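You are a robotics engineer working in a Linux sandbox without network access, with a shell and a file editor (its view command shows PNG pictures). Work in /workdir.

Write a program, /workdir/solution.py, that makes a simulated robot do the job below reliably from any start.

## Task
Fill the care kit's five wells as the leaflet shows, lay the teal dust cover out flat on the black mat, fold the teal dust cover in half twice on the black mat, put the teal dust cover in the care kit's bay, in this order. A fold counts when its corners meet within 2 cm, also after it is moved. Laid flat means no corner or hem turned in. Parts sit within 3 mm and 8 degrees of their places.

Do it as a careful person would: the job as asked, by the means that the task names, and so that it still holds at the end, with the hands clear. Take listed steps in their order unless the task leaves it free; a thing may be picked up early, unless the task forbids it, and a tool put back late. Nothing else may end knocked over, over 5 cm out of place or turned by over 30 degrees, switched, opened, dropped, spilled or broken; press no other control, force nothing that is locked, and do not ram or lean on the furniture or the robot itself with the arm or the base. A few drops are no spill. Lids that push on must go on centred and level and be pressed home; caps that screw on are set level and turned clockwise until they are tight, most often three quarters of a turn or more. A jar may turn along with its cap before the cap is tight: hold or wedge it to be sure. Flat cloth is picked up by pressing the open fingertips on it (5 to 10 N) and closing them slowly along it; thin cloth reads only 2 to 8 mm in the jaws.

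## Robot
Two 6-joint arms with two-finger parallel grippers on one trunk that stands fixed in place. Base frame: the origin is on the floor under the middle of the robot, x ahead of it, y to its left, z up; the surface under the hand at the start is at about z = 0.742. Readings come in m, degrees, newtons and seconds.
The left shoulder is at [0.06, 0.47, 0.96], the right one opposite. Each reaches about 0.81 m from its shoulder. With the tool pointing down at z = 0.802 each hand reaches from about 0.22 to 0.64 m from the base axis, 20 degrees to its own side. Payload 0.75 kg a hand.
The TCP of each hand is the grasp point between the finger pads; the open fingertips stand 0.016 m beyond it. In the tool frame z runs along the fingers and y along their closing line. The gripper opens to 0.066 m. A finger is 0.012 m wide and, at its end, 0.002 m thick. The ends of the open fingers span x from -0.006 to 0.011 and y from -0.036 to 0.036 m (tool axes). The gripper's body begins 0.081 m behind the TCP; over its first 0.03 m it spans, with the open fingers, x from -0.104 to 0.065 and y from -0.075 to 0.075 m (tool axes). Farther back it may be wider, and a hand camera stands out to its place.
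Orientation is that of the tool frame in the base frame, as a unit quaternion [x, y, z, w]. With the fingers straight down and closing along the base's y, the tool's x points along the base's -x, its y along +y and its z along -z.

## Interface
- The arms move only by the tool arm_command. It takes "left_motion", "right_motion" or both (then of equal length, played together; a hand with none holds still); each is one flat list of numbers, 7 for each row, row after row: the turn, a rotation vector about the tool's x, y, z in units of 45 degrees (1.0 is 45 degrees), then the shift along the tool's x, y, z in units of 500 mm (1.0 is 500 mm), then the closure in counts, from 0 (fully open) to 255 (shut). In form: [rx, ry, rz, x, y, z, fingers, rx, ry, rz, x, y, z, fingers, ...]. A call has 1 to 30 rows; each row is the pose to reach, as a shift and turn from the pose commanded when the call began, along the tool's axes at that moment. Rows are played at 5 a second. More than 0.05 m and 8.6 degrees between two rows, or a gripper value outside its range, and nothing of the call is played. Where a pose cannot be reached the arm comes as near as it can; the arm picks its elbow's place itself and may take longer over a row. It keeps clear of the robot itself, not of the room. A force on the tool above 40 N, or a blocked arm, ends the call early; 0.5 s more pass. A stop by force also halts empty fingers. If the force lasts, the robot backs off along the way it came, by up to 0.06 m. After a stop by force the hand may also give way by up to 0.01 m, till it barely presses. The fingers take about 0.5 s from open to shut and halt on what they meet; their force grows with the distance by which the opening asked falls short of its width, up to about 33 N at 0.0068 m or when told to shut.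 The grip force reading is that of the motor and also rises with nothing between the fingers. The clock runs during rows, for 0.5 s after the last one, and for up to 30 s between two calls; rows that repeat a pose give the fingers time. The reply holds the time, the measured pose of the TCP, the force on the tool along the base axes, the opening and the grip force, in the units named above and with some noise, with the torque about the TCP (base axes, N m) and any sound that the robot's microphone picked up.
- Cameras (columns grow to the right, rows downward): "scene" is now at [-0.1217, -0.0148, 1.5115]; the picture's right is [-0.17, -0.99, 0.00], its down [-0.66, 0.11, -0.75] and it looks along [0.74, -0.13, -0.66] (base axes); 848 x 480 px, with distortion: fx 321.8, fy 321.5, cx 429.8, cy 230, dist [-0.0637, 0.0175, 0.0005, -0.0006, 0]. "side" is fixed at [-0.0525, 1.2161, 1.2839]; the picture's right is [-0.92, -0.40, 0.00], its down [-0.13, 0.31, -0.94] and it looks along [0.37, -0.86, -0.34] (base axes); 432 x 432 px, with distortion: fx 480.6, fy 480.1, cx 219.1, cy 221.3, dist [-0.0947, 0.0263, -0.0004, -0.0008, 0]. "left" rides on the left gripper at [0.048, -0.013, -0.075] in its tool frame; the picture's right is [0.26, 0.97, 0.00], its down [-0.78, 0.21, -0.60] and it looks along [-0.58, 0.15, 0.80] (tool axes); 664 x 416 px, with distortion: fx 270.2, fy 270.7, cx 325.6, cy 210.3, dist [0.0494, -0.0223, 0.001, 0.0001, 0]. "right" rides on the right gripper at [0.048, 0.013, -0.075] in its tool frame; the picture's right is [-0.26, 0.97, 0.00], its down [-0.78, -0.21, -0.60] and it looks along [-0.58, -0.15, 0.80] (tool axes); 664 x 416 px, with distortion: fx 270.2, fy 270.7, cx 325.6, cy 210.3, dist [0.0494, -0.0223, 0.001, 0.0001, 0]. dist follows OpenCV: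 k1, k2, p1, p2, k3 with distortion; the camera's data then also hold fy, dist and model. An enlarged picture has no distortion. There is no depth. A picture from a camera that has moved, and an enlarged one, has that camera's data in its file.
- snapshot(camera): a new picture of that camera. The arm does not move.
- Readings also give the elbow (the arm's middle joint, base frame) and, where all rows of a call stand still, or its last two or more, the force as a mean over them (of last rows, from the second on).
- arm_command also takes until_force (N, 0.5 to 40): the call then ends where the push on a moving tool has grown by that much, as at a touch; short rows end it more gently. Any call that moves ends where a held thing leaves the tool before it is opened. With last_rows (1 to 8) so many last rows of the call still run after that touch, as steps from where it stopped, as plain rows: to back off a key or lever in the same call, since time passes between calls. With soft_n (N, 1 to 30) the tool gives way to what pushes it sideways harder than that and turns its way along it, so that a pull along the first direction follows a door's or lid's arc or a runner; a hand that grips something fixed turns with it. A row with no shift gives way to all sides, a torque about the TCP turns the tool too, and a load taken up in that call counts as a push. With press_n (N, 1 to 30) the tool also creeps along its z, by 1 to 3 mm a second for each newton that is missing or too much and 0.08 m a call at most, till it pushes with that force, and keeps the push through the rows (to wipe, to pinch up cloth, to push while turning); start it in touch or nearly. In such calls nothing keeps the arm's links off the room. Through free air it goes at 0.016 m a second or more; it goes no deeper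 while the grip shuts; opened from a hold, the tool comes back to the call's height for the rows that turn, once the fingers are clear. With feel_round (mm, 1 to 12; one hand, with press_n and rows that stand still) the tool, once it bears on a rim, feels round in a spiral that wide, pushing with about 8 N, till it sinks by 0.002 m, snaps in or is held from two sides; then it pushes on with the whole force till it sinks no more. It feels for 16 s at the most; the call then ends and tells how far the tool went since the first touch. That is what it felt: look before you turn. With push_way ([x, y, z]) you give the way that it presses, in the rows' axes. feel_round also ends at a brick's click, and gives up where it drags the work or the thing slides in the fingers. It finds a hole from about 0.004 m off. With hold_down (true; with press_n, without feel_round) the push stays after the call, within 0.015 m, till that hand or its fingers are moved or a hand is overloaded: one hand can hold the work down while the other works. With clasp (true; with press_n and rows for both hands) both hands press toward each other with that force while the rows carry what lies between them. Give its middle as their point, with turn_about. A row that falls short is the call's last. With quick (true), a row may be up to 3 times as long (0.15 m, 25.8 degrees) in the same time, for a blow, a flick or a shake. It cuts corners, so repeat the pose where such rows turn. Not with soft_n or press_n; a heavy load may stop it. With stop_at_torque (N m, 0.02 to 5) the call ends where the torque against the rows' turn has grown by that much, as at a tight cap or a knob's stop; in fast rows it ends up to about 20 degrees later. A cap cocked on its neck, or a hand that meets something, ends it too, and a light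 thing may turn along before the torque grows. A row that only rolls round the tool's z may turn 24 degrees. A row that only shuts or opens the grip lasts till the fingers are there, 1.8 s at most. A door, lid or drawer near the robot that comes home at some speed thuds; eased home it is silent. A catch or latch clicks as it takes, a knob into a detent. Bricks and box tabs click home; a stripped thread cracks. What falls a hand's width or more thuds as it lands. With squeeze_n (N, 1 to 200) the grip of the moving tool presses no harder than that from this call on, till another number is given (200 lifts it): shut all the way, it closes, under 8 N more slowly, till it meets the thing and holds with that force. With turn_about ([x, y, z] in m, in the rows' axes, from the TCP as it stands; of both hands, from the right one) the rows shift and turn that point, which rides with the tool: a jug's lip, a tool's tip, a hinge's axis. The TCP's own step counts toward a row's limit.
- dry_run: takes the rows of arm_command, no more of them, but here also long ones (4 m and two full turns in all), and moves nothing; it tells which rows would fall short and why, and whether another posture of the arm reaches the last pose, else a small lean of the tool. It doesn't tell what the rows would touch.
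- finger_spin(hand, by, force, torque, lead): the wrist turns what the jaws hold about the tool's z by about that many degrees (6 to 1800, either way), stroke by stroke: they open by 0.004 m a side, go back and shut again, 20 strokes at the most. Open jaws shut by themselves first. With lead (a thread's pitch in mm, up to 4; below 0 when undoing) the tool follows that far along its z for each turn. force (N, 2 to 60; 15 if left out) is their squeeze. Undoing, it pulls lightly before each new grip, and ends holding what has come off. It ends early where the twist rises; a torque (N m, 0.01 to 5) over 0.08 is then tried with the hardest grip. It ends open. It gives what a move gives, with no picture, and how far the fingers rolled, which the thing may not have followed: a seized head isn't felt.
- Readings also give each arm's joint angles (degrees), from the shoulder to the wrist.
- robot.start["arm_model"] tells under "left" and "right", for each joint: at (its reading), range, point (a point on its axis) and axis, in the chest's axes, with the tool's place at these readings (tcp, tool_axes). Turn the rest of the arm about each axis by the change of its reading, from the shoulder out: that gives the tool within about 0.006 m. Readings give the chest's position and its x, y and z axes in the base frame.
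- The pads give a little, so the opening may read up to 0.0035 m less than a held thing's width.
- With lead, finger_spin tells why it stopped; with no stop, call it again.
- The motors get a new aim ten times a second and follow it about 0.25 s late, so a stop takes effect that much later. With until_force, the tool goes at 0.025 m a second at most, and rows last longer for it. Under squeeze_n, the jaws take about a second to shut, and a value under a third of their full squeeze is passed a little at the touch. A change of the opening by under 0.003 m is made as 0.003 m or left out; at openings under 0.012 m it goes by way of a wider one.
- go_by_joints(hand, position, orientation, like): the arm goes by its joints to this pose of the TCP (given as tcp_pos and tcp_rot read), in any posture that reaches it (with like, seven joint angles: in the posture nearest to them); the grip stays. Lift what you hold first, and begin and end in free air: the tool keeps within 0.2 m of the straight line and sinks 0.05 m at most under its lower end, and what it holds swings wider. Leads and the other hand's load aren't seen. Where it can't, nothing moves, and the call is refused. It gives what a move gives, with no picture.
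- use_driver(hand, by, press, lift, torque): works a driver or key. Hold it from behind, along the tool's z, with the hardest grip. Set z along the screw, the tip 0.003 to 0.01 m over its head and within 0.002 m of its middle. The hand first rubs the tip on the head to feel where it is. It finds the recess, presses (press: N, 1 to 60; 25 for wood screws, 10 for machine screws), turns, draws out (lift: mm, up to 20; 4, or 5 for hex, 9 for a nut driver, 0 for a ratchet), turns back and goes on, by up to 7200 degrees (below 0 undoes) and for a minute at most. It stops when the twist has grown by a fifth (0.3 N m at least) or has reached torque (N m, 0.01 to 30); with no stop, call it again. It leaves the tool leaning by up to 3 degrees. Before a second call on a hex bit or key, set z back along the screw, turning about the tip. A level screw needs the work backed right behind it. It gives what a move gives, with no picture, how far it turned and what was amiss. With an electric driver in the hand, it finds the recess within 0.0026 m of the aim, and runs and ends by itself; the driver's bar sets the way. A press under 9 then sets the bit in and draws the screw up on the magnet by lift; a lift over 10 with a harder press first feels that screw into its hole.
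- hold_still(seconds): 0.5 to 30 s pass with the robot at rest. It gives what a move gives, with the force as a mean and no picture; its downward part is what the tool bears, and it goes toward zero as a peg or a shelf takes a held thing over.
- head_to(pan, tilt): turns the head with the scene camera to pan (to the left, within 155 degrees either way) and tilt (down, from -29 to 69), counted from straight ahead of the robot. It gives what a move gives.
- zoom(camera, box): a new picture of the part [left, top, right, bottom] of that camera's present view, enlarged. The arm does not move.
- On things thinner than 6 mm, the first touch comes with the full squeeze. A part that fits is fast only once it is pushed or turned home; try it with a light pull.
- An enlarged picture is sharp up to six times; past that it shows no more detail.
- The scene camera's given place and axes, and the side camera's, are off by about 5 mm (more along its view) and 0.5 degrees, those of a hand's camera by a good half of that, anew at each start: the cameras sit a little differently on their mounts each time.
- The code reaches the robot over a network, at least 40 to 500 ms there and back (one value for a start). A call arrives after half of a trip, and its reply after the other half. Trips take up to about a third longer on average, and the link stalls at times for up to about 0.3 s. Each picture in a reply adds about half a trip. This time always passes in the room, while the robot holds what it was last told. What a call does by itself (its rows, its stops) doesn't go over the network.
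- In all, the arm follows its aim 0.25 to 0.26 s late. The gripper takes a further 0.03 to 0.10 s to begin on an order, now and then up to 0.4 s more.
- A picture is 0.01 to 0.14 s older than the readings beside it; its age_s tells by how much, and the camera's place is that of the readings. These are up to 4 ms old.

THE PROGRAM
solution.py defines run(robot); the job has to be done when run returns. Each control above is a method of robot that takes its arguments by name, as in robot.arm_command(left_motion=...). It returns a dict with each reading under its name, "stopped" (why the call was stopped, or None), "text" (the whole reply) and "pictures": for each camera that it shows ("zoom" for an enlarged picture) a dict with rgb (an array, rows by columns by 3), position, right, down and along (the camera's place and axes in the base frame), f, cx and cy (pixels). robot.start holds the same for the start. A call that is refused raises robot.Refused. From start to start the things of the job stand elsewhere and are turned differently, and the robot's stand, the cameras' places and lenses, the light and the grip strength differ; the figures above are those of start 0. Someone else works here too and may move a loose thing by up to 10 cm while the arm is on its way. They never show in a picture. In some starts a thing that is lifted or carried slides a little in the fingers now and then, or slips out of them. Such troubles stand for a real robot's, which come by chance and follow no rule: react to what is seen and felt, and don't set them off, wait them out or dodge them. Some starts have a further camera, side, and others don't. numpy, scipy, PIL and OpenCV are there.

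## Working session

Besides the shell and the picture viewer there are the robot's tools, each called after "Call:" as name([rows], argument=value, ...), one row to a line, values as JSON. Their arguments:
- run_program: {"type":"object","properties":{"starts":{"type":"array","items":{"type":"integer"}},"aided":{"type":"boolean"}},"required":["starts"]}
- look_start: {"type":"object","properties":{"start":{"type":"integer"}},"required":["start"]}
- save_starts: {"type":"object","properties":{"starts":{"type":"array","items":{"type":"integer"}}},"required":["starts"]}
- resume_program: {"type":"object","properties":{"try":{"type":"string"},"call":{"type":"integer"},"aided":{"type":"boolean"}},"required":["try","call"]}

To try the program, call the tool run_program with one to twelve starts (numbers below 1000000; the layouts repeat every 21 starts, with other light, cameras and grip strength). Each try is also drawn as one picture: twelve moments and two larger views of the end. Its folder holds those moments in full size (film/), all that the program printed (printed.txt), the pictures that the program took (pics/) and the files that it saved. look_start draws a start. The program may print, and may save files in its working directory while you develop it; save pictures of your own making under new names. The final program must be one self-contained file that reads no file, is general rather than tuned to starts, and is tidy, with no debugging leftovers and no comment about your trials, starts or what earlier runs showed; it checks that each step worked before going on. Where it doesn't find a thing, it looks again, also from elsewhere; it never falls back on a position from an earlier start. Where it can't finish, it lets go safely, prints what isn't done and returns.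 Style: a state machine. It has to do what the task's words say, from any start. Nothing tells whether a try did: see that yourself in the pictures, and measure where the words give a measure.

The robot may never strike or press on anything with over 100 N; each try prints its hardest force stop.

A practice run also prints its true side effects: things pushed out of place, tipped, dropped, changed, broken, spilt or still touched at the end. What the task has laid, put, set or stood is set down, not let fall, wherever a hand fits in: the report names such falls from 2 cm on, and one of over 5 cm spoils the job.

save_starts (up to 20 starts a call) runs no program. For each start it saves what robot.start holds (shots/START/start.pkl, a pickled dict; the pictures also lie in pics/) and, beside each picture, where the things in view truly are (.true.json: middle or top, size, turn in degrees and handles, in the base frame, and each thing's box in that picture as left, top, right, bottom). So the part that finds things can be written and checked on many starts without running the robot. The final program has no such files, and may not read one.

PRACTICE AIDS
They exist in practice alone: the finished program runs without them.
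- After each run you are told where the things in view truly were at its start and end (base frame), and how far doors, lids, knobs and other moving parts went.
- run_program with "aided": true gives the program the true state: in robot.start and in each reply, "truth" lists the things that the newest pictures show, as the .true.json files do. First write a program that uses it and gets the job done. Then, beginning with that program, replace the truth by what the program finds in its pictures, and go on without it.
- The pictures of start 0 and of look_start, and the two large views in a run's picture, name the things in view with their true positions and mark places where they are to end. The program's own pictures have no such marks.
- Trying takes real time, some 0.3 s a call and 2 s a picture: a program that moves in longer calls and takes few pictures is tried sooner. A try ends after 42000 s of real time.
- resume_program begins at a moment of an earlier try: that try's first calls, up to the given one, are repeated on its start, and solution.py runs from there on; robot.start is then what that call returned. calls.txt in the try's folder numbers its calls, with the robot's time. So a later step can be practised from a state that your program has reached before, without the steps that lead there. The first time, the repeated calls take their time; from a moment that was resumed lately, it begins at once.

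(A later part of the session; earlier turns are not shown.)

Call:
run_program(starts=[2,4,7,8,10,11,13,14,15,16,17,18], aided=true)

```text
start 2: the program ran to its end; ended at 326 s after 191 calls; force stops 0; side effects: none; picture: runs/028_start2/film.png
truly, at the start (base frame, m): small grease tub middle [0.314, 0.096, 0.764], turned -86.0 degrees; oil dropper bottle middle [0.376, 0.255, 0.789], turned -178.0 degrees; spare tap tube middle [0.378, 0.164, 0.784], turned -102.0 degrees; push grease gun middle [0.469, 0.33, 0.789], turned 18.0 degrees; fuse vial middle [0.549, 0.128, 0.768], turned 152.0 degrees; teal dust cover middle [0.489, -0.123, 0.767], its own corners [[0.524, -0.077, 0.743], [0.592, -0.155, 0.743], [0.504, -0.099, 0.806], [0.324, -0.089, 0.743]], 21% lying open; black mat top [0.48, -0.18, 0.742], turned -90.0 degrees; care kit's bay top [0.515, -0.575, 0.744], turned -90.0 degrees; care kit case middle [0.482, -0.575, 0.757], turned -90.0 degrees; care kit leaflet middle [0.801, -0.129, 0.873], turned -92.0 degrees
truly, at the end (base frame, m): small grease tub middle [0.331, -0.49, 0.768], turned -86.0 degrees; oil dropper bottle middle [0.331, -0.541, 0.793], turned 17.0 degrees; spare tap tube middle [0.33, -0.585, 0.788], turned -102.0 degrees; push grease gun middle [0.33, -0.626, 0.793], turned -162.0 degrees; fuse vial middle [0.33, -0.668, 0.772], turned 121.0 degrees; teal dust cover middle [0.489, -0.123, 0.767], its own corners [[0.524, -0.077, 0.743], [0.592, -0.155, 0.743], [0.504, -0.099, 0.806], [0.324, -0.089, 0.743]], 21% lying open; black mat top [0.48, -0.18, 0.742], turned -90.0 degrees; care kit's bay top [0.515, -0.575, 0.744], turned -90.0 degrees; care kit case middle [0.482, -0.575,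 0.757], turned -90.0 degrees

start 4: the program ran to its end; ended at 454 s after 235 calls; force stops 0; side effects: none; picture: runs/028_start4/film.png
truly, at the start (base frame, m): small grease tub middle [0.618, 0.352, 0.764], turned -72.0 degrees; oil dropper bottle middle [0.356, 0.219, 0.789], turned 28.0 degrees; spare tap tube middle [0.398, 0.281, 0.784], turned -112.0 degrees; push grease gun middle [0.501, 0.252, 0.789], turned -107.0 degrees; fuse vial middle [0.628, 0.201, 0.768], turned 5.0 degrees; teal dust cover middle [0.516, -0.122, 0.766], its own corners [[0.553, -0.078, 0.743], [0.619, -0.152, 0.745], [0.474, -0.091, 0.777], [0.375, -0.097, 0.743]], 18% lying open; black mat top [0.48, -0.08, 0.742], turned -90.0 degrees; care kit's bay top [0.515, -0.475, 0.744], turned -90.0 degrees
truly, at the end (base frame, m): small grease tub middle [0.334, -0.397, 0.768], turned -161.0 degrees; oil dropper bottle middle [0.335, -0.449, 0.793], turned -2.0 degrees; spare tap tube middle [0.334, -0.492, 0.788], turned -126.0 degrees; push grease gun middle [0.335, -0.534, 0.793], turned -137.0 degrees; fuse vial middle [0.336, -0.576, 0.772], turned -22.0 degrees; teal dust cover middle [0.516, -0.122, 0.766], its own corners [[0.553, -0.078, 0.743], [0.619, -0.152, 0.745], [0.474, -0.091, 0.777], [0.375, -0.097, 0.743]], 18% lying open; black mat top [0.48, -0.08, 0.742], turned -90.0 degrees; care kit's bay top [0.52, -0.481, 0.744], turned -89.0 degrees; care kit case middle [0.487, -0.482, 0.757], turned -89.0 degrees

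start 7: the program ran to its end; ended at 354 s after 220 calls; force stops 0; side effects: none; picture: runs/028_start7/film.png
truly, at the start (base frame, m): small grease tub middle [0.591, 0.244, 0.764], turned 158.0 degrees; oil dropper bottle middle [0.414, 0.217, 0.789], turned 64.0 degrees; spare tap tube middle [0.351, 0.285, 0.784], turned -68.0 degrees; push grease gun middle [0.313, 0.41, 0.789], turned -29.0 degrees; fuse vial middle [0.497, 0.24, 0.768], turned -158.0 degrees; teal dust cover middle [0.519, -0.112, 0.766], its own corners [[0.556, -0.065, 0.743], [0.642, -0.102, 0.743], [0.504, -0.048, 0.783], [0.359, -0.099, 0.743]], 20% lying open; black mat top [0.48, -0.08, 0.742], turned -90.0 degrees; care kit's bay top [0.515, -0.475, 0.744], turned -90.0 degrees
truly, at the end (base frame, m): small grease tub middle [0.321, -0.405, 0.768], turned 86.0 degrees; oil dropper bottle middle [0.326, -0.441, 0.804], turned 37.0 degrees; spare tap tube middle [0.324, -0.5, 0.788], turned -97.0 degrees; push grease gun middle [0.326, -0.541, 0.793], turned -70.0 degrees; fuse vial middle [0.327, -0.582, 0.772], turned -179.0 degrees; teal dust cover middle [0.519, -0.112, 0.766], its own corners [[0.556, -0.065, 0.743], [0.642, -0.102, 0.743], [0.504, -0.048, 0.783], [0.359, -0.099, 0.743]], 20% lying open; black mat top [0.48, -0.08, 0.742], turned -90.0 degrees; care kit's bay top [0.509, -0.485, 0.744], turned -88.0 degrees; care kit case middle [0.476, -0.486, 0.757], turned -88.0 degrees

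start 8: the program ran to its end; ended at 450 s after 254 calls; force stops 0; side effects: kit gun is still touched; picture: runs/028_start8/film.png
truly, at the start (base frame, m): small grease tub middle [0.52, 0.424, 0.764], turned 115.0 degrees; oil dropper bottle middle [0.527, 0.607, 0.789], turned 139.0 degrees; spare tap tube middle [0.408, 0.506, 0.784], turned -101.0 degrees; push grease gun middle [0.63, 0.427, 0.789], turned -6.0 degrees; fuse vial middle [0.553, 0.512, 0.768], turned 47.0 degrees; teal dust cover middle [0.485, 0.129, 0.768], its own corners [[0.519, 0.183, 0.743], [0.6, 0.113, 0.743], [0.461, 0.187, 0.775], [0.324, 0.165, 0.743]], 23% lying open; black mat top [0.48, 0.12, 0.742], turned -90.0 degrees; care kit's bay top [0.515, -0.275, 0.744], turned -90.0 degrees; care kit case middle [0.482, -0.275, 0.757], turned -90.0 degrees
truly, at the end (base frame, m): small grease tub middle [0.329, -0.19, 0.768], turned 43.0 degrees; oil dropper bottle middle [0.33, -0.239, 0.794], turned 79.0 degrees; spare tap tube middle [0.331, -0.268, 0.799], turned 78.0 degrees; push grease gun middle [0.306, 0.014, 0.791], turned -70.0 degrees; fuse vial middle [0.553, 0.512, 0.768], turned 47.0 degrees; teal dust cover middle [0.485, 0.129, 0.768], its own corners [[0.519, 0.183, 0.743], [0.6, 0.113, 0.743], [0.461, 0.187, 0.775], [0.324, 0.165, 0.743]], 23% lying open; black mat top [0.48, 0.12, 0.742], turned -90.0 degrees; care kit's bay top [0.515, -0.276, 0.744], turned -90.0 degrees; care kit case middle [0.482, -0.276, 0.757], turned -90.0 degrees

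start 10: the program ran to its end; ended at 389 s after 230 calls; force stops 0; side effects: none; picture: runs/028_start10/film.png
truly, at the start (base frame, m): small grease tub middle [0.395, 0.421, 0.764], turned -59.0 degrees; oil dropper bottle middle [0.548, 0.208, 0.789], turned -84.0 degrees; spare tap tube middle [0.321, 0.266, 0.784], turned -54.0 degrees; push grease gun middle [0.402, 0.249, 0.789], turned 126.0 degrees; fuse vial middle [0.3, 0.203, 0.768], turned -14.0 degrees; teal dust cover middle [0.534, -0.094, 0.767], its own corners [[0.539, -0.053, 0.748], [0.649, -0.088, 0.743], [0.49, -0.056, 0.779], [0.368, -0.116, 0.743]], 20% lying open; black mat top [0.48, -0.08, 0.742], turned -90.0 degrees; care kit's bay top [0.515, -0.475, 0.744], turned -90.0 degrees; care kit case middle [0.482, -0.475, 0.757], turned -90.0 degrees
truly, at the end (base frame, m): small grease tub middle [0.337, -0.385, 0.768], turned -164.0 degrees; oil dropper bottle middle [0.338, -0.437, 0.793], turned -99.0 degrees; spare tap tube middle [0.336, -0.479, 0.788], turned -69.0 degrees; push grease gun middle [0.337, -0.521, 0.793], turned 123.0 degrees; fuse vial middle [0.336, -0.562, 0.772], turned -29.0 degrees; teal dust cover middle [0.534, -0.094, 0.767], its own corners [[0.539, -0.053, 0.748], [0.649, -0.088, 0.743], [0.49, -0.056, 0.779], [0.368, -0.116, 0.743]], 20% lying open; black mat top [0.48, -0.08, 0.742], turned -90.0 degrees; care kit's bay top [0.522, -0.471, 0.744], turned -90.0 degrees; care kit case middle [0.489, -0.471, 0.757], turned -90.0 degrees

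start 11: the program ran to its end; ended at 334 s after 210 calls; force stops 0; side effects: none; picture: runs/028_start11/film.png
truly, at the start (base frame, m): small grease tub middle [0.707, 0.328, 0.764], turned -119.0 degrees; oil dropper bottle middle [0.485, 0.231, 0.789], turned -80.0 degrees; spare tap tube middle [0.289, 0.318, 0.784], turned -93.0 degrees; push grease gun middle [0.511, 0.304, 0.789], turned 8.0 degrees; fuse vial middle [0.359, 0.369, 0.768], turned -63.0 degrees; teal dust cover middle [0.508, -0.102, 0.765], its own corners [[0.541, -0.051, 0.743], [0.619, -0.117, 0.745], [0.497, -0.064, 0.794], [0.35, -0.084, 0.743]], 20% lying open; black mat top [0.48, -0.08, 0.742], turned -90.0 degrees; care kit's bay top [0.515, -0.475, 0.744], turned -90.0 degrees
truly, at the end (base frame, m): small grease tub middle [0.329, -0.389, 0.768], turned 152.0 degrees; oil dropper bottle middle [0.33, -0.441, 0.793], turned -67.0 degrees; spare tap tube middle [0.312, -0.463, 0.782], turned -114.0 degrees; push grease gun middle [0.33, -0.526, 0.793], turned -112.0 degrees; fuse vial middle [0.33, -0.567, 0.772], turned -108.0 degrees; teal dust cover middle [0.508, -0.102, 0.765], its own corners [[0.541, -0.051, 0.743], [0.619, -0.117, 0.745], [0.497, -0.064, 0.794], [0.35, -0.084, 0.743]], 20% lying open; black mat top [0.48, -0.08, 0.742], turned -90.0 degrees; care kit's bay top [0.515, -0.475, 0.744], turned -90.0 degrees; care kit case middle [0.482, -0.475, 0.757], turned -90.0 degrees

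start 13: the program ran to its end; ended at 380 s after 261 calls; force stops 0; side effects: none; picture: runs/028_start13/film.png
truly, at the start (base frame, m): small grease tub middle [0.448, 0.451, 0.764], turned -99.0 degrees; oil dropper bottle middle [0.595, 0.437, 0.789], turned -134.0 degrees; spare tap tube middle [0.376, 0.465, 0.784], turned -88.0 degrees; push grease gun middle [0.296, 0.527, 0.789], turned -120.0 degrees; fuse vial middle [0.546, 0.397, 0.768], turned -160.0 degrees; teal dust cover middle [0.494, 0.182, 0.765], its own corners [[0.528, 0.222, 0.743], [0.587, 0.145, 0.747], [0.503, 0.224, 0.805], [0.339, 0.209, 0.743]], 19% lying open; black mat top [0.48, 0.12, 0.742], turned -90.0 degrees; care kit's bay top [0.515, -0.275, 0.744], turned -90.0 degrees; care kit case middle [0.482, -0.275, 0.757], turned -90.0 degrees
truly, at the end (base frame, m): small grease tub middle [0.333, -0.212, 0.768], turned -173.0 degrees; oil dropper bottle middle [0.337, -0.263, 0.793], turned 171.0 degrees; spare tap tube middle [0.317, -0.281, 0.781], turned -141.0 degrees; push grease gun middle [0.342, -0.351, 0.779], turned -64.0 degrees; fuse vial middle [0.34, -0.389, 0.772], turned 126.0 degrees; teal dust cover middle [0.494, 0.182, 0.765], its own corners [[0.528, 0.222, 0.743], [0.587, 0.145, 0.747], [0.503, 0.224, 0.805], [0.339, 0.209, 0.743]], 19% lying open; black mat top [0.48, 0.12, 0.742], turned -90.0 degrees; care kit's bay top [0.522, -0.291, 0.744], turned -88.0 degrees

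start 14: the program ran to its end; ended at 366 s after 222 calls; force stops 0; side effects: none; picture: runs/028_start14/film.png
truly, at the start (base frame, m): small grease tub middle [0.394, 0.257, 0.764], turned 177.0 degrees; oil dropper bottle middle [0.665, 0.22, 0.789], turned -61.0 degrees; spare tap tube middle [0.486, 0.221, 0.784], turned -85.0 degrees; push grease gun middle [0.539, 0.243, 0.789], turned 66.0 degrees; fuse vial middle [0.558, 0.312, 0.768], turned 82.0 degrees; teal dust cover middle [0.496, -0.122, 0.766], its own corners [[0.515, -0.067, 0.743], [0.603, -0.107, 0.743], [0.464, -0.082, 0.784], [0.334, -0.15, 0.743]], 21% lying open; black mat top [0.48, -0.08, 0.742], turned -90.0 degrees; care kit's bay top [0.515, -0.475, 0.744], turned -90.0 degrees; care kit case middle [0.482, -0.475, 0.757], turned -90.0 degrees
truly, at the end (base frame, m): small grease tub middle [0.33, -0.394, 0.768], turned 103.0 degrees; oil dropper bottle middle [0.33, -0.447, 0.793], turned -116.0 degrees; spare tap tube middle [0.33, -0.491, 0.788], turned -100.0 degrees; push grease gun middle [0.331, -0.53, 0.793], turned 38.0 degrees; fuse vial middle [0.331, -0.572, 0.772], turned 31.0 degrees; teal dust cover middle [0.496, -0.122, 0.766], its own corners [[0.515, -0.067, 0.743], [0.603, -0.107, 0.743], [0.464, -0.082, 0.784], [0.334, -0.15, 0.743]], 21% lying open; black mat top [0.48, -0.08, 0.742], turned -90.0 degrees; care kit's bay top [0.515, -0.479, 0.744], turned -89.0 degrees; care kit case middle [0.482, -0.479, 0.757], turned -89.0 degrees

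start 15: the program ran to its end; ended at 341 s after 204 calls; force stops 0; side effects: none; picture: runs/028_start15/film.png
truly, at the start (base frame, m): small grease tub middle [0.478, 0.512, 0.764], turned -47.0 degrees; oil dropper bottle middle [0.58, 0.491, 0.789], turned 86.0 degrees; spare tap tube middle [0.395, 0.416, 0.784], turned -75.0 degrees; push grease gun middle [0.324, 0.458, 0.789], turned -50.0 degrees; fuse vial middle [0.472, 0.428, 0.768], turned 49.0 degrees; teal dust cover middle [0.471, 0.042, 0.766], its own corners [[0.495, 0.092, 0.743], [0.583, 0.058, 0.743], [0.425, 0.012, 0.779], [0.32, -0.015, 0.743]], 20% lying open; black mat top [0.48, 0.12, 0.742], turned -90.0 degrees; care kit's bay top [0.515, -0.275, 0.744], turned -90.0 degrees; care kit case middle [0.482, -0.275, 0.757], turned -90.0 degrees
truly, at the end (base frame, m): small grease tub middle [0.333, -0.187, 0.768], turned -76.0 degrees; oil dropper bottle middle [0.331, -0.24, 0.793], turned 102.0 degrees; spare tap tube middle [0.331, -0.282, 0.788], turned -90.0 degrees; push grease gun middle [0.332, -0.324, 0.793], turned -170.0 degrees; fuse vial middle [0.332, -0.366, 0.772], turned 49.0 degrees; teal dust cover middle [0.471, 0.042, 0.766], its own corners [[0.495, 0.092, 0.743], [0.583, 0.058, 0.743], [0.425, 0.012, 0.779], [0.32, -0.015, 0.743]], 20% lying open; black mat top [0.48, 0.12, 0.742], turned -90.0 degrees; care kit's bay top [0.517, -0.273, 0.744], turned -90.0 degrees

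start 16: the program ran to its end; ended at 377 s after 244 calls; force stops 0; side effects: none; picture: runs/028_start16/film.png
truly, at the start (base frame, m): small grease tub middle [0.4, 0.208, 0.764], turned 76.0 degrees; oil dropper bottle middle [0.547, 0.224, 0.789], turned -18.0 degrees; spare tap tube middle [0.307, 0.225, 0.784], turned -81.0 degrees; push grease gun middle [0.285, 0.3, 0.789], turned 111.0 degrees; fuse vial middle [0.569, 0.323, 0.768], turned -88.0 degrees; teal dust cover middle [0.501, -0.098, 0.766], its own corners [[0.502, -0.043, 0.743], [0.598, -0.072, 0.749], [0.442, -0.102, 0.78], [0.358, -0.174, 0.743]], 20% lying open; black mat top [0.48, -0.08, 0.742], turned -90.0 degrees; care kit's bay top [0.515, -0.475, 0.744], turned -90.0 degrees
truly, at the end (base frame, m): small grease tub middle [0.33, -0.398, 0.768], turned 18.0 degrees; oil dropper bottle middle [0.334, -0.432, 0.805], turned -28.0 degrees; spare tap tube middle [0.332, -0.493, 0.788], turned -157.0 degrees; push grease gun middle [0.332, -0.535, 0.793], turned 85.0 degrees; fuse vial middle [0.332, -0.576, 0.772], turned -133.0 degrees; teal dust cover middle [0.501, -0.098, 0.766], its own corners [[0.502, -0.043, 0.743], [0.598, -0.072, 0.749], [0.442, -0.102, 0.78], [0.358, -0.174, 0.743]], 20% lying open; black mat top [0.48, -0.08, 0.742], turned -90.0 degrees; care kit's bay top [0.516, -0.482, 0.744], turned -89.0 degrees; care kit case middle [0.483, -0.482, 0.757], turned -89.0 degrees

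start 17: the program ran to its end; ended at 378 s after 252 calls; force stops 0; side effects: none; picture: runs/028_start17/film.png
truly, at the start (base frame, m): small grease tub middle [0.457, 0.537, 0.764], turned 55.0 degrees; oil dropper bottle middle [0.636, 0.515, 0.789], turned -22.0 degrees; spare tap tube middle [0.375, 0.553, 0.784], turned -77.0 degrees; push grease gun middle [0.407, 0.44, 0.789], turned 129.0 degrees; fuse vial middle [0.334, 0.512, 0.768], turned 132.0 degrees; teal dust cover middle [0.469, 0.068, 0.769], its own corners [[0.484, 0.126, 0.743], [0.574, 0.066, 0.743], [0.429, 0.102, 0.761], [0.309, 0.032, 0.743]], 20% lying open; black mat top [0.48, 0.12, 0.742], turned -90.0 degrees; care kit's bay top [0.515, -0.275, 0.744], turned -90.0 degrees; care kit case middle [0.482, -0.275, 0.757], turned -90.0 degrees
truly, at the end (base frame, m): small grease tub middle [0.34, -0.199, 0.768], turned -62.0 degrees; oil dropper bottle middle [0.34, -0.251, 0.793], turned -112.0 degrees; spare tap tube middle [0.341, -0.294, 0.788], turned -168.0 degrees; push grease gun middle [0.342, -0.335, 0.793], turned 25.0 degrees; fuse vial middle [0.342, -0.377, 0.772], turned 29.0 degrees; teal dust cover middle [0.469, 0.068, 0.769], its own corners [[0.484, 0.126, 0.743], [0.574, 0.066, 0.743], [0.429, 0.102, 0.761], [0.309, 0.032, 0.743]], 20% lying open; black mat top [0.48, 0.12, 0.742], turned -90.0 degrees; care kit's bay top [0.525, -0.282, 0.744], turned -89.0 degrees

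start 18: the program ran to its end; ended at 267 s after 191 calls; force stops 0; side effects: none; picture: runs/028_start18/film.png
truly, at the start (base frame, m): small grease tub middle [0.43, 0.265, 0.764], turned 73.0 degrees; oil dropper bottle middle [0.293, 0.34, 0.789], turned 51.0 degrees; spare tap tube middle [0.368, 0.293, 0.784], turned -76.0 degrees; push grease gun middle [0.478, 0.373, 0.789], turned 173.0 degrees; fuse vial middle [0.531, 0.295, 0.768], turned 41.0 degrees; teal dust cover middle [0.507, -0.08, 0.764], its own corners [[0.527, -0.022, 0.743], [0.617, -0.068, 0.744], [0.451, -0.044, 0.753], [0.342, -0.127, 0.743]], 21% lying open; black mat top [0.48, -0.08, 0.742], turned -90.0 degrees; care kit's bay top [0.515, -0.475, 0.744], turned -90.0 degrees
truly, at the end (base frame, m): small grease tub middle [0.33, -0.393, 0.768], turned -2.0 degrees; oil dropper bottle middle [0.33, -0.445, 0.793], turned 37.0 degrees; spare tap tube middle [0.331, -0.488, 0.788], turned -95.0 degrees; push grease gun middle [0.331, -0.53, 0.793], turned 129.0 degrees; fuse vial middle [0.331, -0.571, 0.772], turned -3.0 degrees; teal dust cover middle [0.507, -0.08, 0.764], its own corners [[0.527, -0.022, 0.743], [0.617, -0.068, 0.744], [0.451, -0.044, 0.753], [0.342, -0.127, 0.743]], 21% lying open; black mat top [0.48, -0.08, 0.742], turned -90.0 degrees; care kit's bay top [0.515, -0.478, 0.744], turned -90.0 degrees; care kit case middle [0.482, -0.478, 0.757], turned -90.0 degrees
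```

```bash
cd /workdir/runs; for s in 2 4 7 8 10 11 13 14 15 16 17 18; do echo "#### $s"; grep -E "TROUBLE|SLIP|ASTRAY|FELT|stopped|Trace|Error|END|seated" 028_start$s/out.txt | cut -c1-170 | head -12; done
```

```text
#### 2
TROUBLE the care kit is not in sight
TROUBLE the care kit is not in sight
TROUBLE the care kit is not in sight
TROUBLE the care kit is not in sight
TROUBLE the care kit is not in sight
TROUBLE the care kit is not in sight
TROUBLE the care kit is not in sight
TROUBLE the care kit is not in sight
TROUBLE the care kit is not in sight
TROUBLE the care kit is not in sight
== END None 190 307.0
Traceback (most recent call last):
#### 4
   [stopped] 103 stopped in row 3 (right hand): it sank and bears again, or is held from two sides; the commanded pose is now the measured one
  FELT t: 188.5
  seated? 1 [ 1.4  1.6 18.7] 0.0 ([0.338, -0.438, 0.805], 36)
   [stopped] 138 stopped in row 3 (right hand): it sank and bears again, or is held from two sides; the commanded pose is now the measured one
  FELT t: 265.0
  ASTRAY left [ 0.1 -0.7  2.3  0.7 -1.  -0.3]
  seated? 3 [ 1.1  0.9 -5. ] 0.43 ([0.335, -0.534, 0.793], 0)
== END inspect 234 452.4
Traceback (most recent call last):
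ZeroDivisionError: float division by zero
== END pick_up 235 452.4
#### 7
   [stopped] 104 stopped in row 3 (right hand): it sank and bears again, or is held from two sides; the commanded pose is now the measured one
  FELT t: 158.9
  seated? 1 [ 1.9  1.9 19.6] 0.17 ([0.326, -0.441, 0.804], 23)
  ASTRAY right [-0.3  0.  -1.3 -0.1  0.8 -0.3]
TROUBLE the oil bottle is not in sight
  seated? 1 [ 1.8  1.8 20.6] 0.17 ([0.326, -0.441, 0.804], 23)
  seated? 1 [ 2.1  2.1 22.7] 0.17 ([0.326, -0.441, 0.804], 23)
  seated? 1 [ 2.   1.9 18.4] 0.13 ([0.326, -0.441, 0.804], 23)
  ASTRAY left [-0.  -0.5  1.4  0.7 -0.2 -0.3]
  seated? 1 [ 1.9  1.9 18.2] 0.17 ([0.326, -0.441, 0.804], 23)
  seated? 3 [ 1.2  1.  -6.6] 0.43 ([0.326, -0.541, 0.793], 0)
  ASTRAY left [-0.2 -0.2  1.2 -0.  -0.7 -0.2]
#### 8
   [stopped] 58 stopped in row 4 (left hand): the held thing left the tool; the commanded pose is now the measured one
SLIP the load slipped out of the fingers
  ASTRAY right [ 0.1  1.5 -0.3  0.  -0.4 -0.6]
   [stopped] 157 stopped in row 3 (right hand): it sank and bears again, or is held from two sides; the commanded pose is now the measured one
  FELT t: 261.8
  seated? 2 [ -1.9  -2.5 -38.6] 0.1 ([0.332, -0.274, 0.806], 36)
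  FELT t: 319.6
  seated? 2 [-1.3 -1.9  2.1] -0.03 ([0.323, -0.322, 0.776], 90)
   [stopped] 228 stopped in row 3 (right hand): it sank and bears again, or is held from two sides; the commanded pose is now the measured one
  FELT t: 404.7
  seated? 1 [ 1.7  3.3 -2.2] 0.43 ([0.33, -0.239, 0.794], 6)
  seated? 2 [-0.3 -0.8 21.8] 0.5 ([0.331, -0.268, 0.799], 27)
#### 10
  ASTRAY left [-0.1 -0.4  1.6  0.1 -0.8  0. ]
  ASTRAY left [ 0.  -0.6  2.  -0.1 -1.1  0.1]
   [stopped] 163 stopped in row 3 (right hand): it sank and bears again, or is held from two sides; the commanded pose is now the measured one
  FELT t: 276.8
  seated? 3 [-1.  -0.7 18.8] 0.1 ([0.323, -0.534, 0.804], 16)
   [stopped] 191 stopped in row 3 (right hand): it sank and bears again, or is held from two sides; the commanded pose is now the measured one
  FELT t: 321.0
  seated? 3 [ 1.2  1.  -2. ] 0.37 ([0.337, -0.521, 0.793], 0)
== END inspect 229 387.6
Traceback (most recent call last):
ZeroDivisionError: float division by zero
== END pick_up 230 387.6
#### 11
  ASTRAY right [ 0.4 -0.6 -0.2  0.1  1.   0.3]
  ASTRAY left [-0.1 -0.3  1.3 -0.1 -0.3  0. ]
  ASTRAY left [-0.1 -0.2  1.2  0.  -0.4 -0.2]
  FELT t: 218.1
TROUBLE no hand can take the tap tube where it is
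TROUBLE no hand can take the tap tube where it is
  ASTRAY left [ 0.2 -0.4  1.2  0.  -0.6  0.3]
  ASTRAY left [ 0.  -0.4  1.4 -0.1 -0.5  0. ]
  seated? 3 [ 0.7  0.6 -1.4] 0.37 ([0.33, -0.526, 0.793], 0)
== END inspect 210 332.9
#### 13
   [stopped] 109 stopped in row 3 (right hand): it sank and bears again, or is held from two sides; the commanded pose is now the measured one
  FELT t: 149.9
  seated? 1 [-0.4 -1.  21.7] 0.33 ([0.338, -0.225, 0.805], 32)
  ASTRAY left [ 0.2  1.5 -0.5 -0.  -0.5 -0.2]
  FELT t: 245.4
  seated? 2 [-0.1 -0.3 20.1] 0.43 ([0.317, -0.282, 0.781], 78)
TROUBLE no hand can take the tap tube where it is
  seated? 2 [-0.  -0.2 21.4] 0.47 ([0.317, -0.282, 0.781], 78)
TROUBLE no hand can take the tap tube where it is
  seated? 2 [-0.1 -0.3 21.3] 0.47 ([0.317, -0.282, 0.781], 78)
  seated? 2 [ 0.  -0.1 21.3] 0.43 ([0.317, -0.281, 0.781], 78)
  seated? 3 [ 0.9  1.3 -6.9] 0.4 ([0.339, -0.348, 0.793], 0)
#### 14
  ASTRAY left [-0.1 -0.1  1.1  0.1 -0.4 -0. ]
   [stopped] 102 stopped in row 3 (right hand): it sank and bears again, or is held from two sides; the commanded pose is now the measured one
  FELT t: 160.5
  seated? 1 [ 1.4  1.5 18. ] 0.13 ([0.336, -0.43, 0.804], 23)
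  ASTRAY left [ 0.2  0.   1.2  0.4 -0.3 -0.1]
  seated? 3 [ 1.3  1.1 -4.6] 0.43 ([0.331, -0.53, 0.793], 0)
  seated? 3 [ 1.3  1.1 -4.5] 0.43 ([0.331, -0.53, 0.793], 0)
== END inspect 221 365.3
Traceback (most recent call last):
ZeroDivisionError: float division by zero
== END pick_up 222 365.3
#### 15
   [stopped] 196 stopped in row 3 (right hand): it sank and bears again, or is held from two sides; the commanded pose is now the measured one
  FELT t: 329.3
  seated? 3 [ 0.9  1.3 -4. ] 0.37 ([0.332, -0.324, 0.793], 0)
== END inspect 203 339.9
Traceback (most recent call last):
ZeroDivisionError: float division by zero
== END pick_up 204 339.9
#### 16
   [stopped] 70 stopped in row 5 (right hand): the held thing left the tool; the commanded pose is now the measured one
SLIP the load slipped out of the fingers
  seated? 1 [ 2.   2.2 13.7] -0.03 ([0.335, -0.432, 0.805], 29)
  ASTRAY left [ 0.4  1.5 -0.8 -0.4 -0.1 -0.2]
TROUBLE the oil bottle is not in sight
  seated? 1 [ 2.   2.3 12.9] -0.03 ([0.335, -0.432, 0.805], 29)
TROUBLE the oil bottle is not in sight
  seated? 1 [ 1.9  2.1 13.6] -0.07 ([0.335, -0.432, 0.805], 29)
  seated? 1 [ 2.   2.2 13.7] -0.07 ([0.335, -0.432, 0.805], 29)
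  seated? 1 [ 1.2  1.4 18.6] 0.1 ([0.335, -0.432, 0.805], 29)
  seated? 3 [ 0.4  0.3 -4.5] 0.43 ([0.332, -0.535, 0.793], 0)
  seated? 1 [ 1.2  1.4 18.7] 0.1 ([0.334, -0.432, 0.805], 29)
#### 17
   [stopped] 133 stopped in row 3 (right hand): it sank and bears again, or is held from two sides; the commanded pose is now the measured one
  FELT t: 190.6
  seated? 2 [-1.4 -2.4 27.3] 0.13 ([0.338, -0.282, 0.805], 30)
  FELT t: 240.5
   [stopped] 187 stopped in row 3 (right hand): it sank and bears again, or is held from two sides; the commanded pose is now the measured one
  FELT t: 279.2
  seated? 3 [ 0.9  1.3 -5.4] 0.4 ([0.342, -0.335, 0.793], 0)
== END inspect 251 377.7
Traceback (most recent call last):
ZeroDivisionError: float division by zero
== END pick_up 252 377.7
#### 18
  ASTRAY left [-0.  -0.4  1.3 -0.  -0.6  0.1]
  ASTRAY left [-0.1 -0.4  1.4 -0.  -0.6 -0.1]
  seated? 3 [ 1.4  1.1 -3.6] 0.4 ([0.331, -0.53, 0.793], 0)
== END inspect 190 266.1
Traceback (most recent call last):
ZeroDivisionError: float division by zero
== END pick_up 191 266.1
```

```bash
cd /workdir/runs; tail -16 028_start18/out.txt | cut -c1-200; for s in 4 7 10 14 17; do echo "#### $s"; grep -m1 -B16 -A9 "FELT" 028_start$s/out.txt | grep -vE "^(left|right)_|STATE|^chest|^head" | cut -c1-190; done
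```

```text
  File "solution.py", line 1857, in pick_up
    plan = plan_tip_pinch(self.rig[name], cloth, tip, self.blocks)
  File "solution.py", line 1377, in plan_tip_pinch
    return plan_pinch(arm, outline, spot, heading(tip.inward) + 90 * pointed, blocks, weight=1.0 if pointed else 0.3)
  File "solution.py", line 1368, in plan_pinch
    plans += itertools.islice(pinch_options(arm, point, jaw_way + off, opening, layers, layers[1] - layers[0],
                                            blocks, cost), 1)
  File "solution.py", line 1349, in pinch_options
    stretch = [arm.stretch(*plan.pose(0.0, width)) for width in (opening, 0.0)]
                            ~~~~~~~~~^^^^^^^^^^^^
  File "solution.py", line 1324, in pose
    bank = float(np.clip((high - low) / opening, -0.12, 0.12))
                         ~~~~~~~~~~~~~^~~~~~~~~
ZeroDivisionError: float division by zero

== END pick_up 191 266.1
#### 4
  lowered 0.739 err [ 1.7 -1.3  3.3] tilt [-0.1  0.5] F [ 1.4 -5.4  4.2] w 0.0308
  PLAN 1 right packs lean 0 az 60 > 75
  hover shift [-0.1 -0.3  0. ] share 0.93 [0. 0. 1.] ([0.332, -0.012, 0.791], 0)
  at err [-1.3  0.1 -0.6] hold [ 0.0024 -0.      0.0544] [ 0.0001  0.     -1.    ]
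   held true-believed [-3.  4. -1.] tilt 1 believed 0.4
  over w 0.0311 true-believed [-2.  3. -4.] tilt 1 believed 0.1
  review foot [ 2.9 10.9 -1.3] axis [ -3.4 -13.   -1.6] share 0.77 still 0.27 max 0.1 min -9.3
  wells [-1.2  0.2  0. ] 0.5 [0.  0.5 1.  0.  0. ]
  lowered 0.779 err [-2.9 -0.8 -3.6] tilt [0.6 0. ] F [-12.3  -4.8  -0.2] w 0.0311
  lowered 0.771 err [ 1.2 -0.1 -0.5] tilt [-0.1  0.2] F [ 4.4 -0.3  6.4] w 0.0311
  lowered 0.757 err [2.4 1.6 5.2] tilt [-0.9 -0.3] F [-2.9  5.3 24.5] w 0.0316
   [stopped] 103 stopped in row 3 (right hand): it sank and bears again, or is held from two sides; the commanded pose is now the measured one
  FELT t: 188.5
#### 7
  lowered 0.739 err [-0.2 -1.2  1.6] tilt [-0.3  0.3] F [ 1.8 -1.9  4.4] w 0.0312
  PLAN 1 right packs lean 0 az 60 > 75
  hover shift [ 0.1 -1.3  0. ] share 0.97 [0. 0. 1.] ([0.309, -0.014, 0.791], 0)
  at err [-0.7 -0.3 -0.9] hold [ 0.0023 -0.      0.0541] [ 0.0016  0.     -1.    ]
   held true-believed [-4.  9. -2.] tilt 0 believed 0.3
  over w 0.0311 true-believed [-2. 10. -4.] tilt 0 believed 0.2
  review foot [ 2.8 10.3 -1.2] axis [ -3.1 -11.6  -1.3] share 0.77 still 0.40 max -0.3 min -9.5
  wells [0.6 0.8 0. ] 0.32 [0.  0.5 1.  0.  0. ]
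  lowered 0.779 err [ 0.4 -0.6 -0. ] tilt [-0.1 -0.1] F [-12.   -4.8   0.2] w 0.0311
  lowered 0.771 err [ 1.2 -0.2  0. ] tilt [-0.1  0. ] F [ 2.9 -0.1  6. ] w 0.0311
  lowered 0.757 err [2.6 2.1 6.5] tilt [-1.  -0.1] F [-1.6  5.1 23.6] w 0.0317
   [stopped] 104 stopped in row 3 (right hand): it sank and bears again, or is held from two sides; the commanded pose is now the measured one
  FELT t: 158.9
#### 10
  lowered 0.739 err [-0.4 -0.2  1.1] tilt [-0.   0.1] F [ 0.7 -3.9  8.1] w 0.0262
  PLAN 3 right packs lean 10 az 60 > 60
  hover shift [-0.5 -0.8  0. ] share 0.83 [0. 0. 1.] ([0.331, -0.01, 0.791], 0)
  at err [-0.8  0.2  0.7] hold [ 0.0119 -0.      0.0589] [-0.1778  0.     -0.9841]
   held true-believed [ 1. -2.  4.] tilt 0 believed 0.6
  over w 0.0258 true-believed [-2. -2.  3.] tilt 1 believed 0.2
  review foot [-0.4  0.3  1.8] axis [-0.5 -0.9 -0. ] share 0.77 still 0.50 max 3.3 min -3.6
  wells [-1.1  1.8  0. ] 0.73 [0.   0.   0.37 0.53 0.8 ]
  lowered 0.779 err [-1.9 -0.5 -1.7] tilt [ 0.3 -0.2] F [ 2.5 -1.4  5.3] w 0.0258
  lowered 0.771 err [ 1.4 -0.7 -0.6] tilt [-0.1 -0. ] F [ 2.1 -0.7  6. ] w 0.0258
  lowered 0.757 err [ 2.6 -1.6  5.8] tilt [-0.7  0.2] F [-2.8 -0.3 23.3] w 0.0262
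   [stopped] 163 stopped in row 3 (right hand): it sank and bears again, or is held from two sides; the commanded pose is now the measured one
  FELT t: 276.8
#### 14
  lowered 0.739 err [-0.   1.1  1.6] tilt [-0.3  0. ] F [1.1 0.6 8.1] w 0.031
  PLAN 1 right packs lean 0 az 60 > 75
  hover shift [ 1.2 -0.8  0. ] share 1.00 [0. 0. 1.] ([0.33, -0.011, 0.791], 0)
  at err [-0.1  0.5  0.4] hold [ 0.0036 -0.      0.0554] [-0.0032 -0.     -1.    ]
   held true-believed [7. 4. 2.] tilt 1 believed 0.3
  over w 0.0310 true-believed [ 8.  4. -3.] tilt 0 believed 0.2
  review foot [ 2.2 11.  -2.4] axis [ -3.6 -13.7  -1.8] share 0.63 still 0.23 max 0.3 min -8.8
  wells [-0.1  0.4  0. ] 0.37 [0.   0.53 1.   0.   0.  ]
  lowered 0.779 err [-2.  -0.5 -2.2] tilt [ 0.4 -0.1] F [-11.8  -4.2  -1. ] w 0.031
  lowered 0.771 err [ 0.2 -0.1  0.7] tilt [0.1 0. ] F [ 4.1 -0.3  6.4] w 0.031
  lowered 0.757 err [1.9 1.8 4.2] tilt [-0.6 -0.2] F [-1.4  5.6 20.6] w 0.0315
   [stopped] 102 stopped in row 3 (right hand): it sank and bears again, or is held from two sides; the commanded pose is now the measured one
  FELT t: 160.5
#### 17
  lowered 0.739 err [ 1.4 -1.9  4.3] tilt [-0.2  0.6] F [-5.3  7.4  5.8] w 0.0202
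  PLAN 2 right packs lean 0 az 60 > 90
  hover shift [ 1.5 -0.7  0. ] share 0.80 [0. 0. 1.] ([0.311, -0.052, 0.786], 0)
  at err [ 0.3 -0.1  0.1] hold [0.0031 0.     0.0791] [-0.0008  0.     -1.    ]
   held true-believed [-2. -4.  0.] tilt 0 believed 0.1
  over w 0.0202 true-believed [-6. -5. -1.] tilt 2 believed 0.2
  review foot [-0.  16.   2.2] axis [  0.  -12.5  -1.4] share 0.67 still 0.20 max 0.0 min -13.8
  wells [0.8 0.9 0. ] -0.07 [0.   0.   0.63 0.83 0.  ]
  lowered 0.779 err [-0.3  0.7 -0.8] tilt [ 0.  -0.3] F [-10.6 -10.1  -0.3] w 0.0202
  lowered 0.771 err [ 0.7  0.8 -0.2] tilt [-0.2 -0.1] F [3.2 1.9 6.4] w 0.0202
  lowered 0.757 err [3.9 6.4 6.9] tilt [-1. -1.] F [ 1.4  6.8 20. ] w 0.0204
   [stopped] 133 stopped in row 3 (right hand): it sank and bears again, or is held from two sides; the commanded pose is now the measured one
  FELT t: 190.6
```

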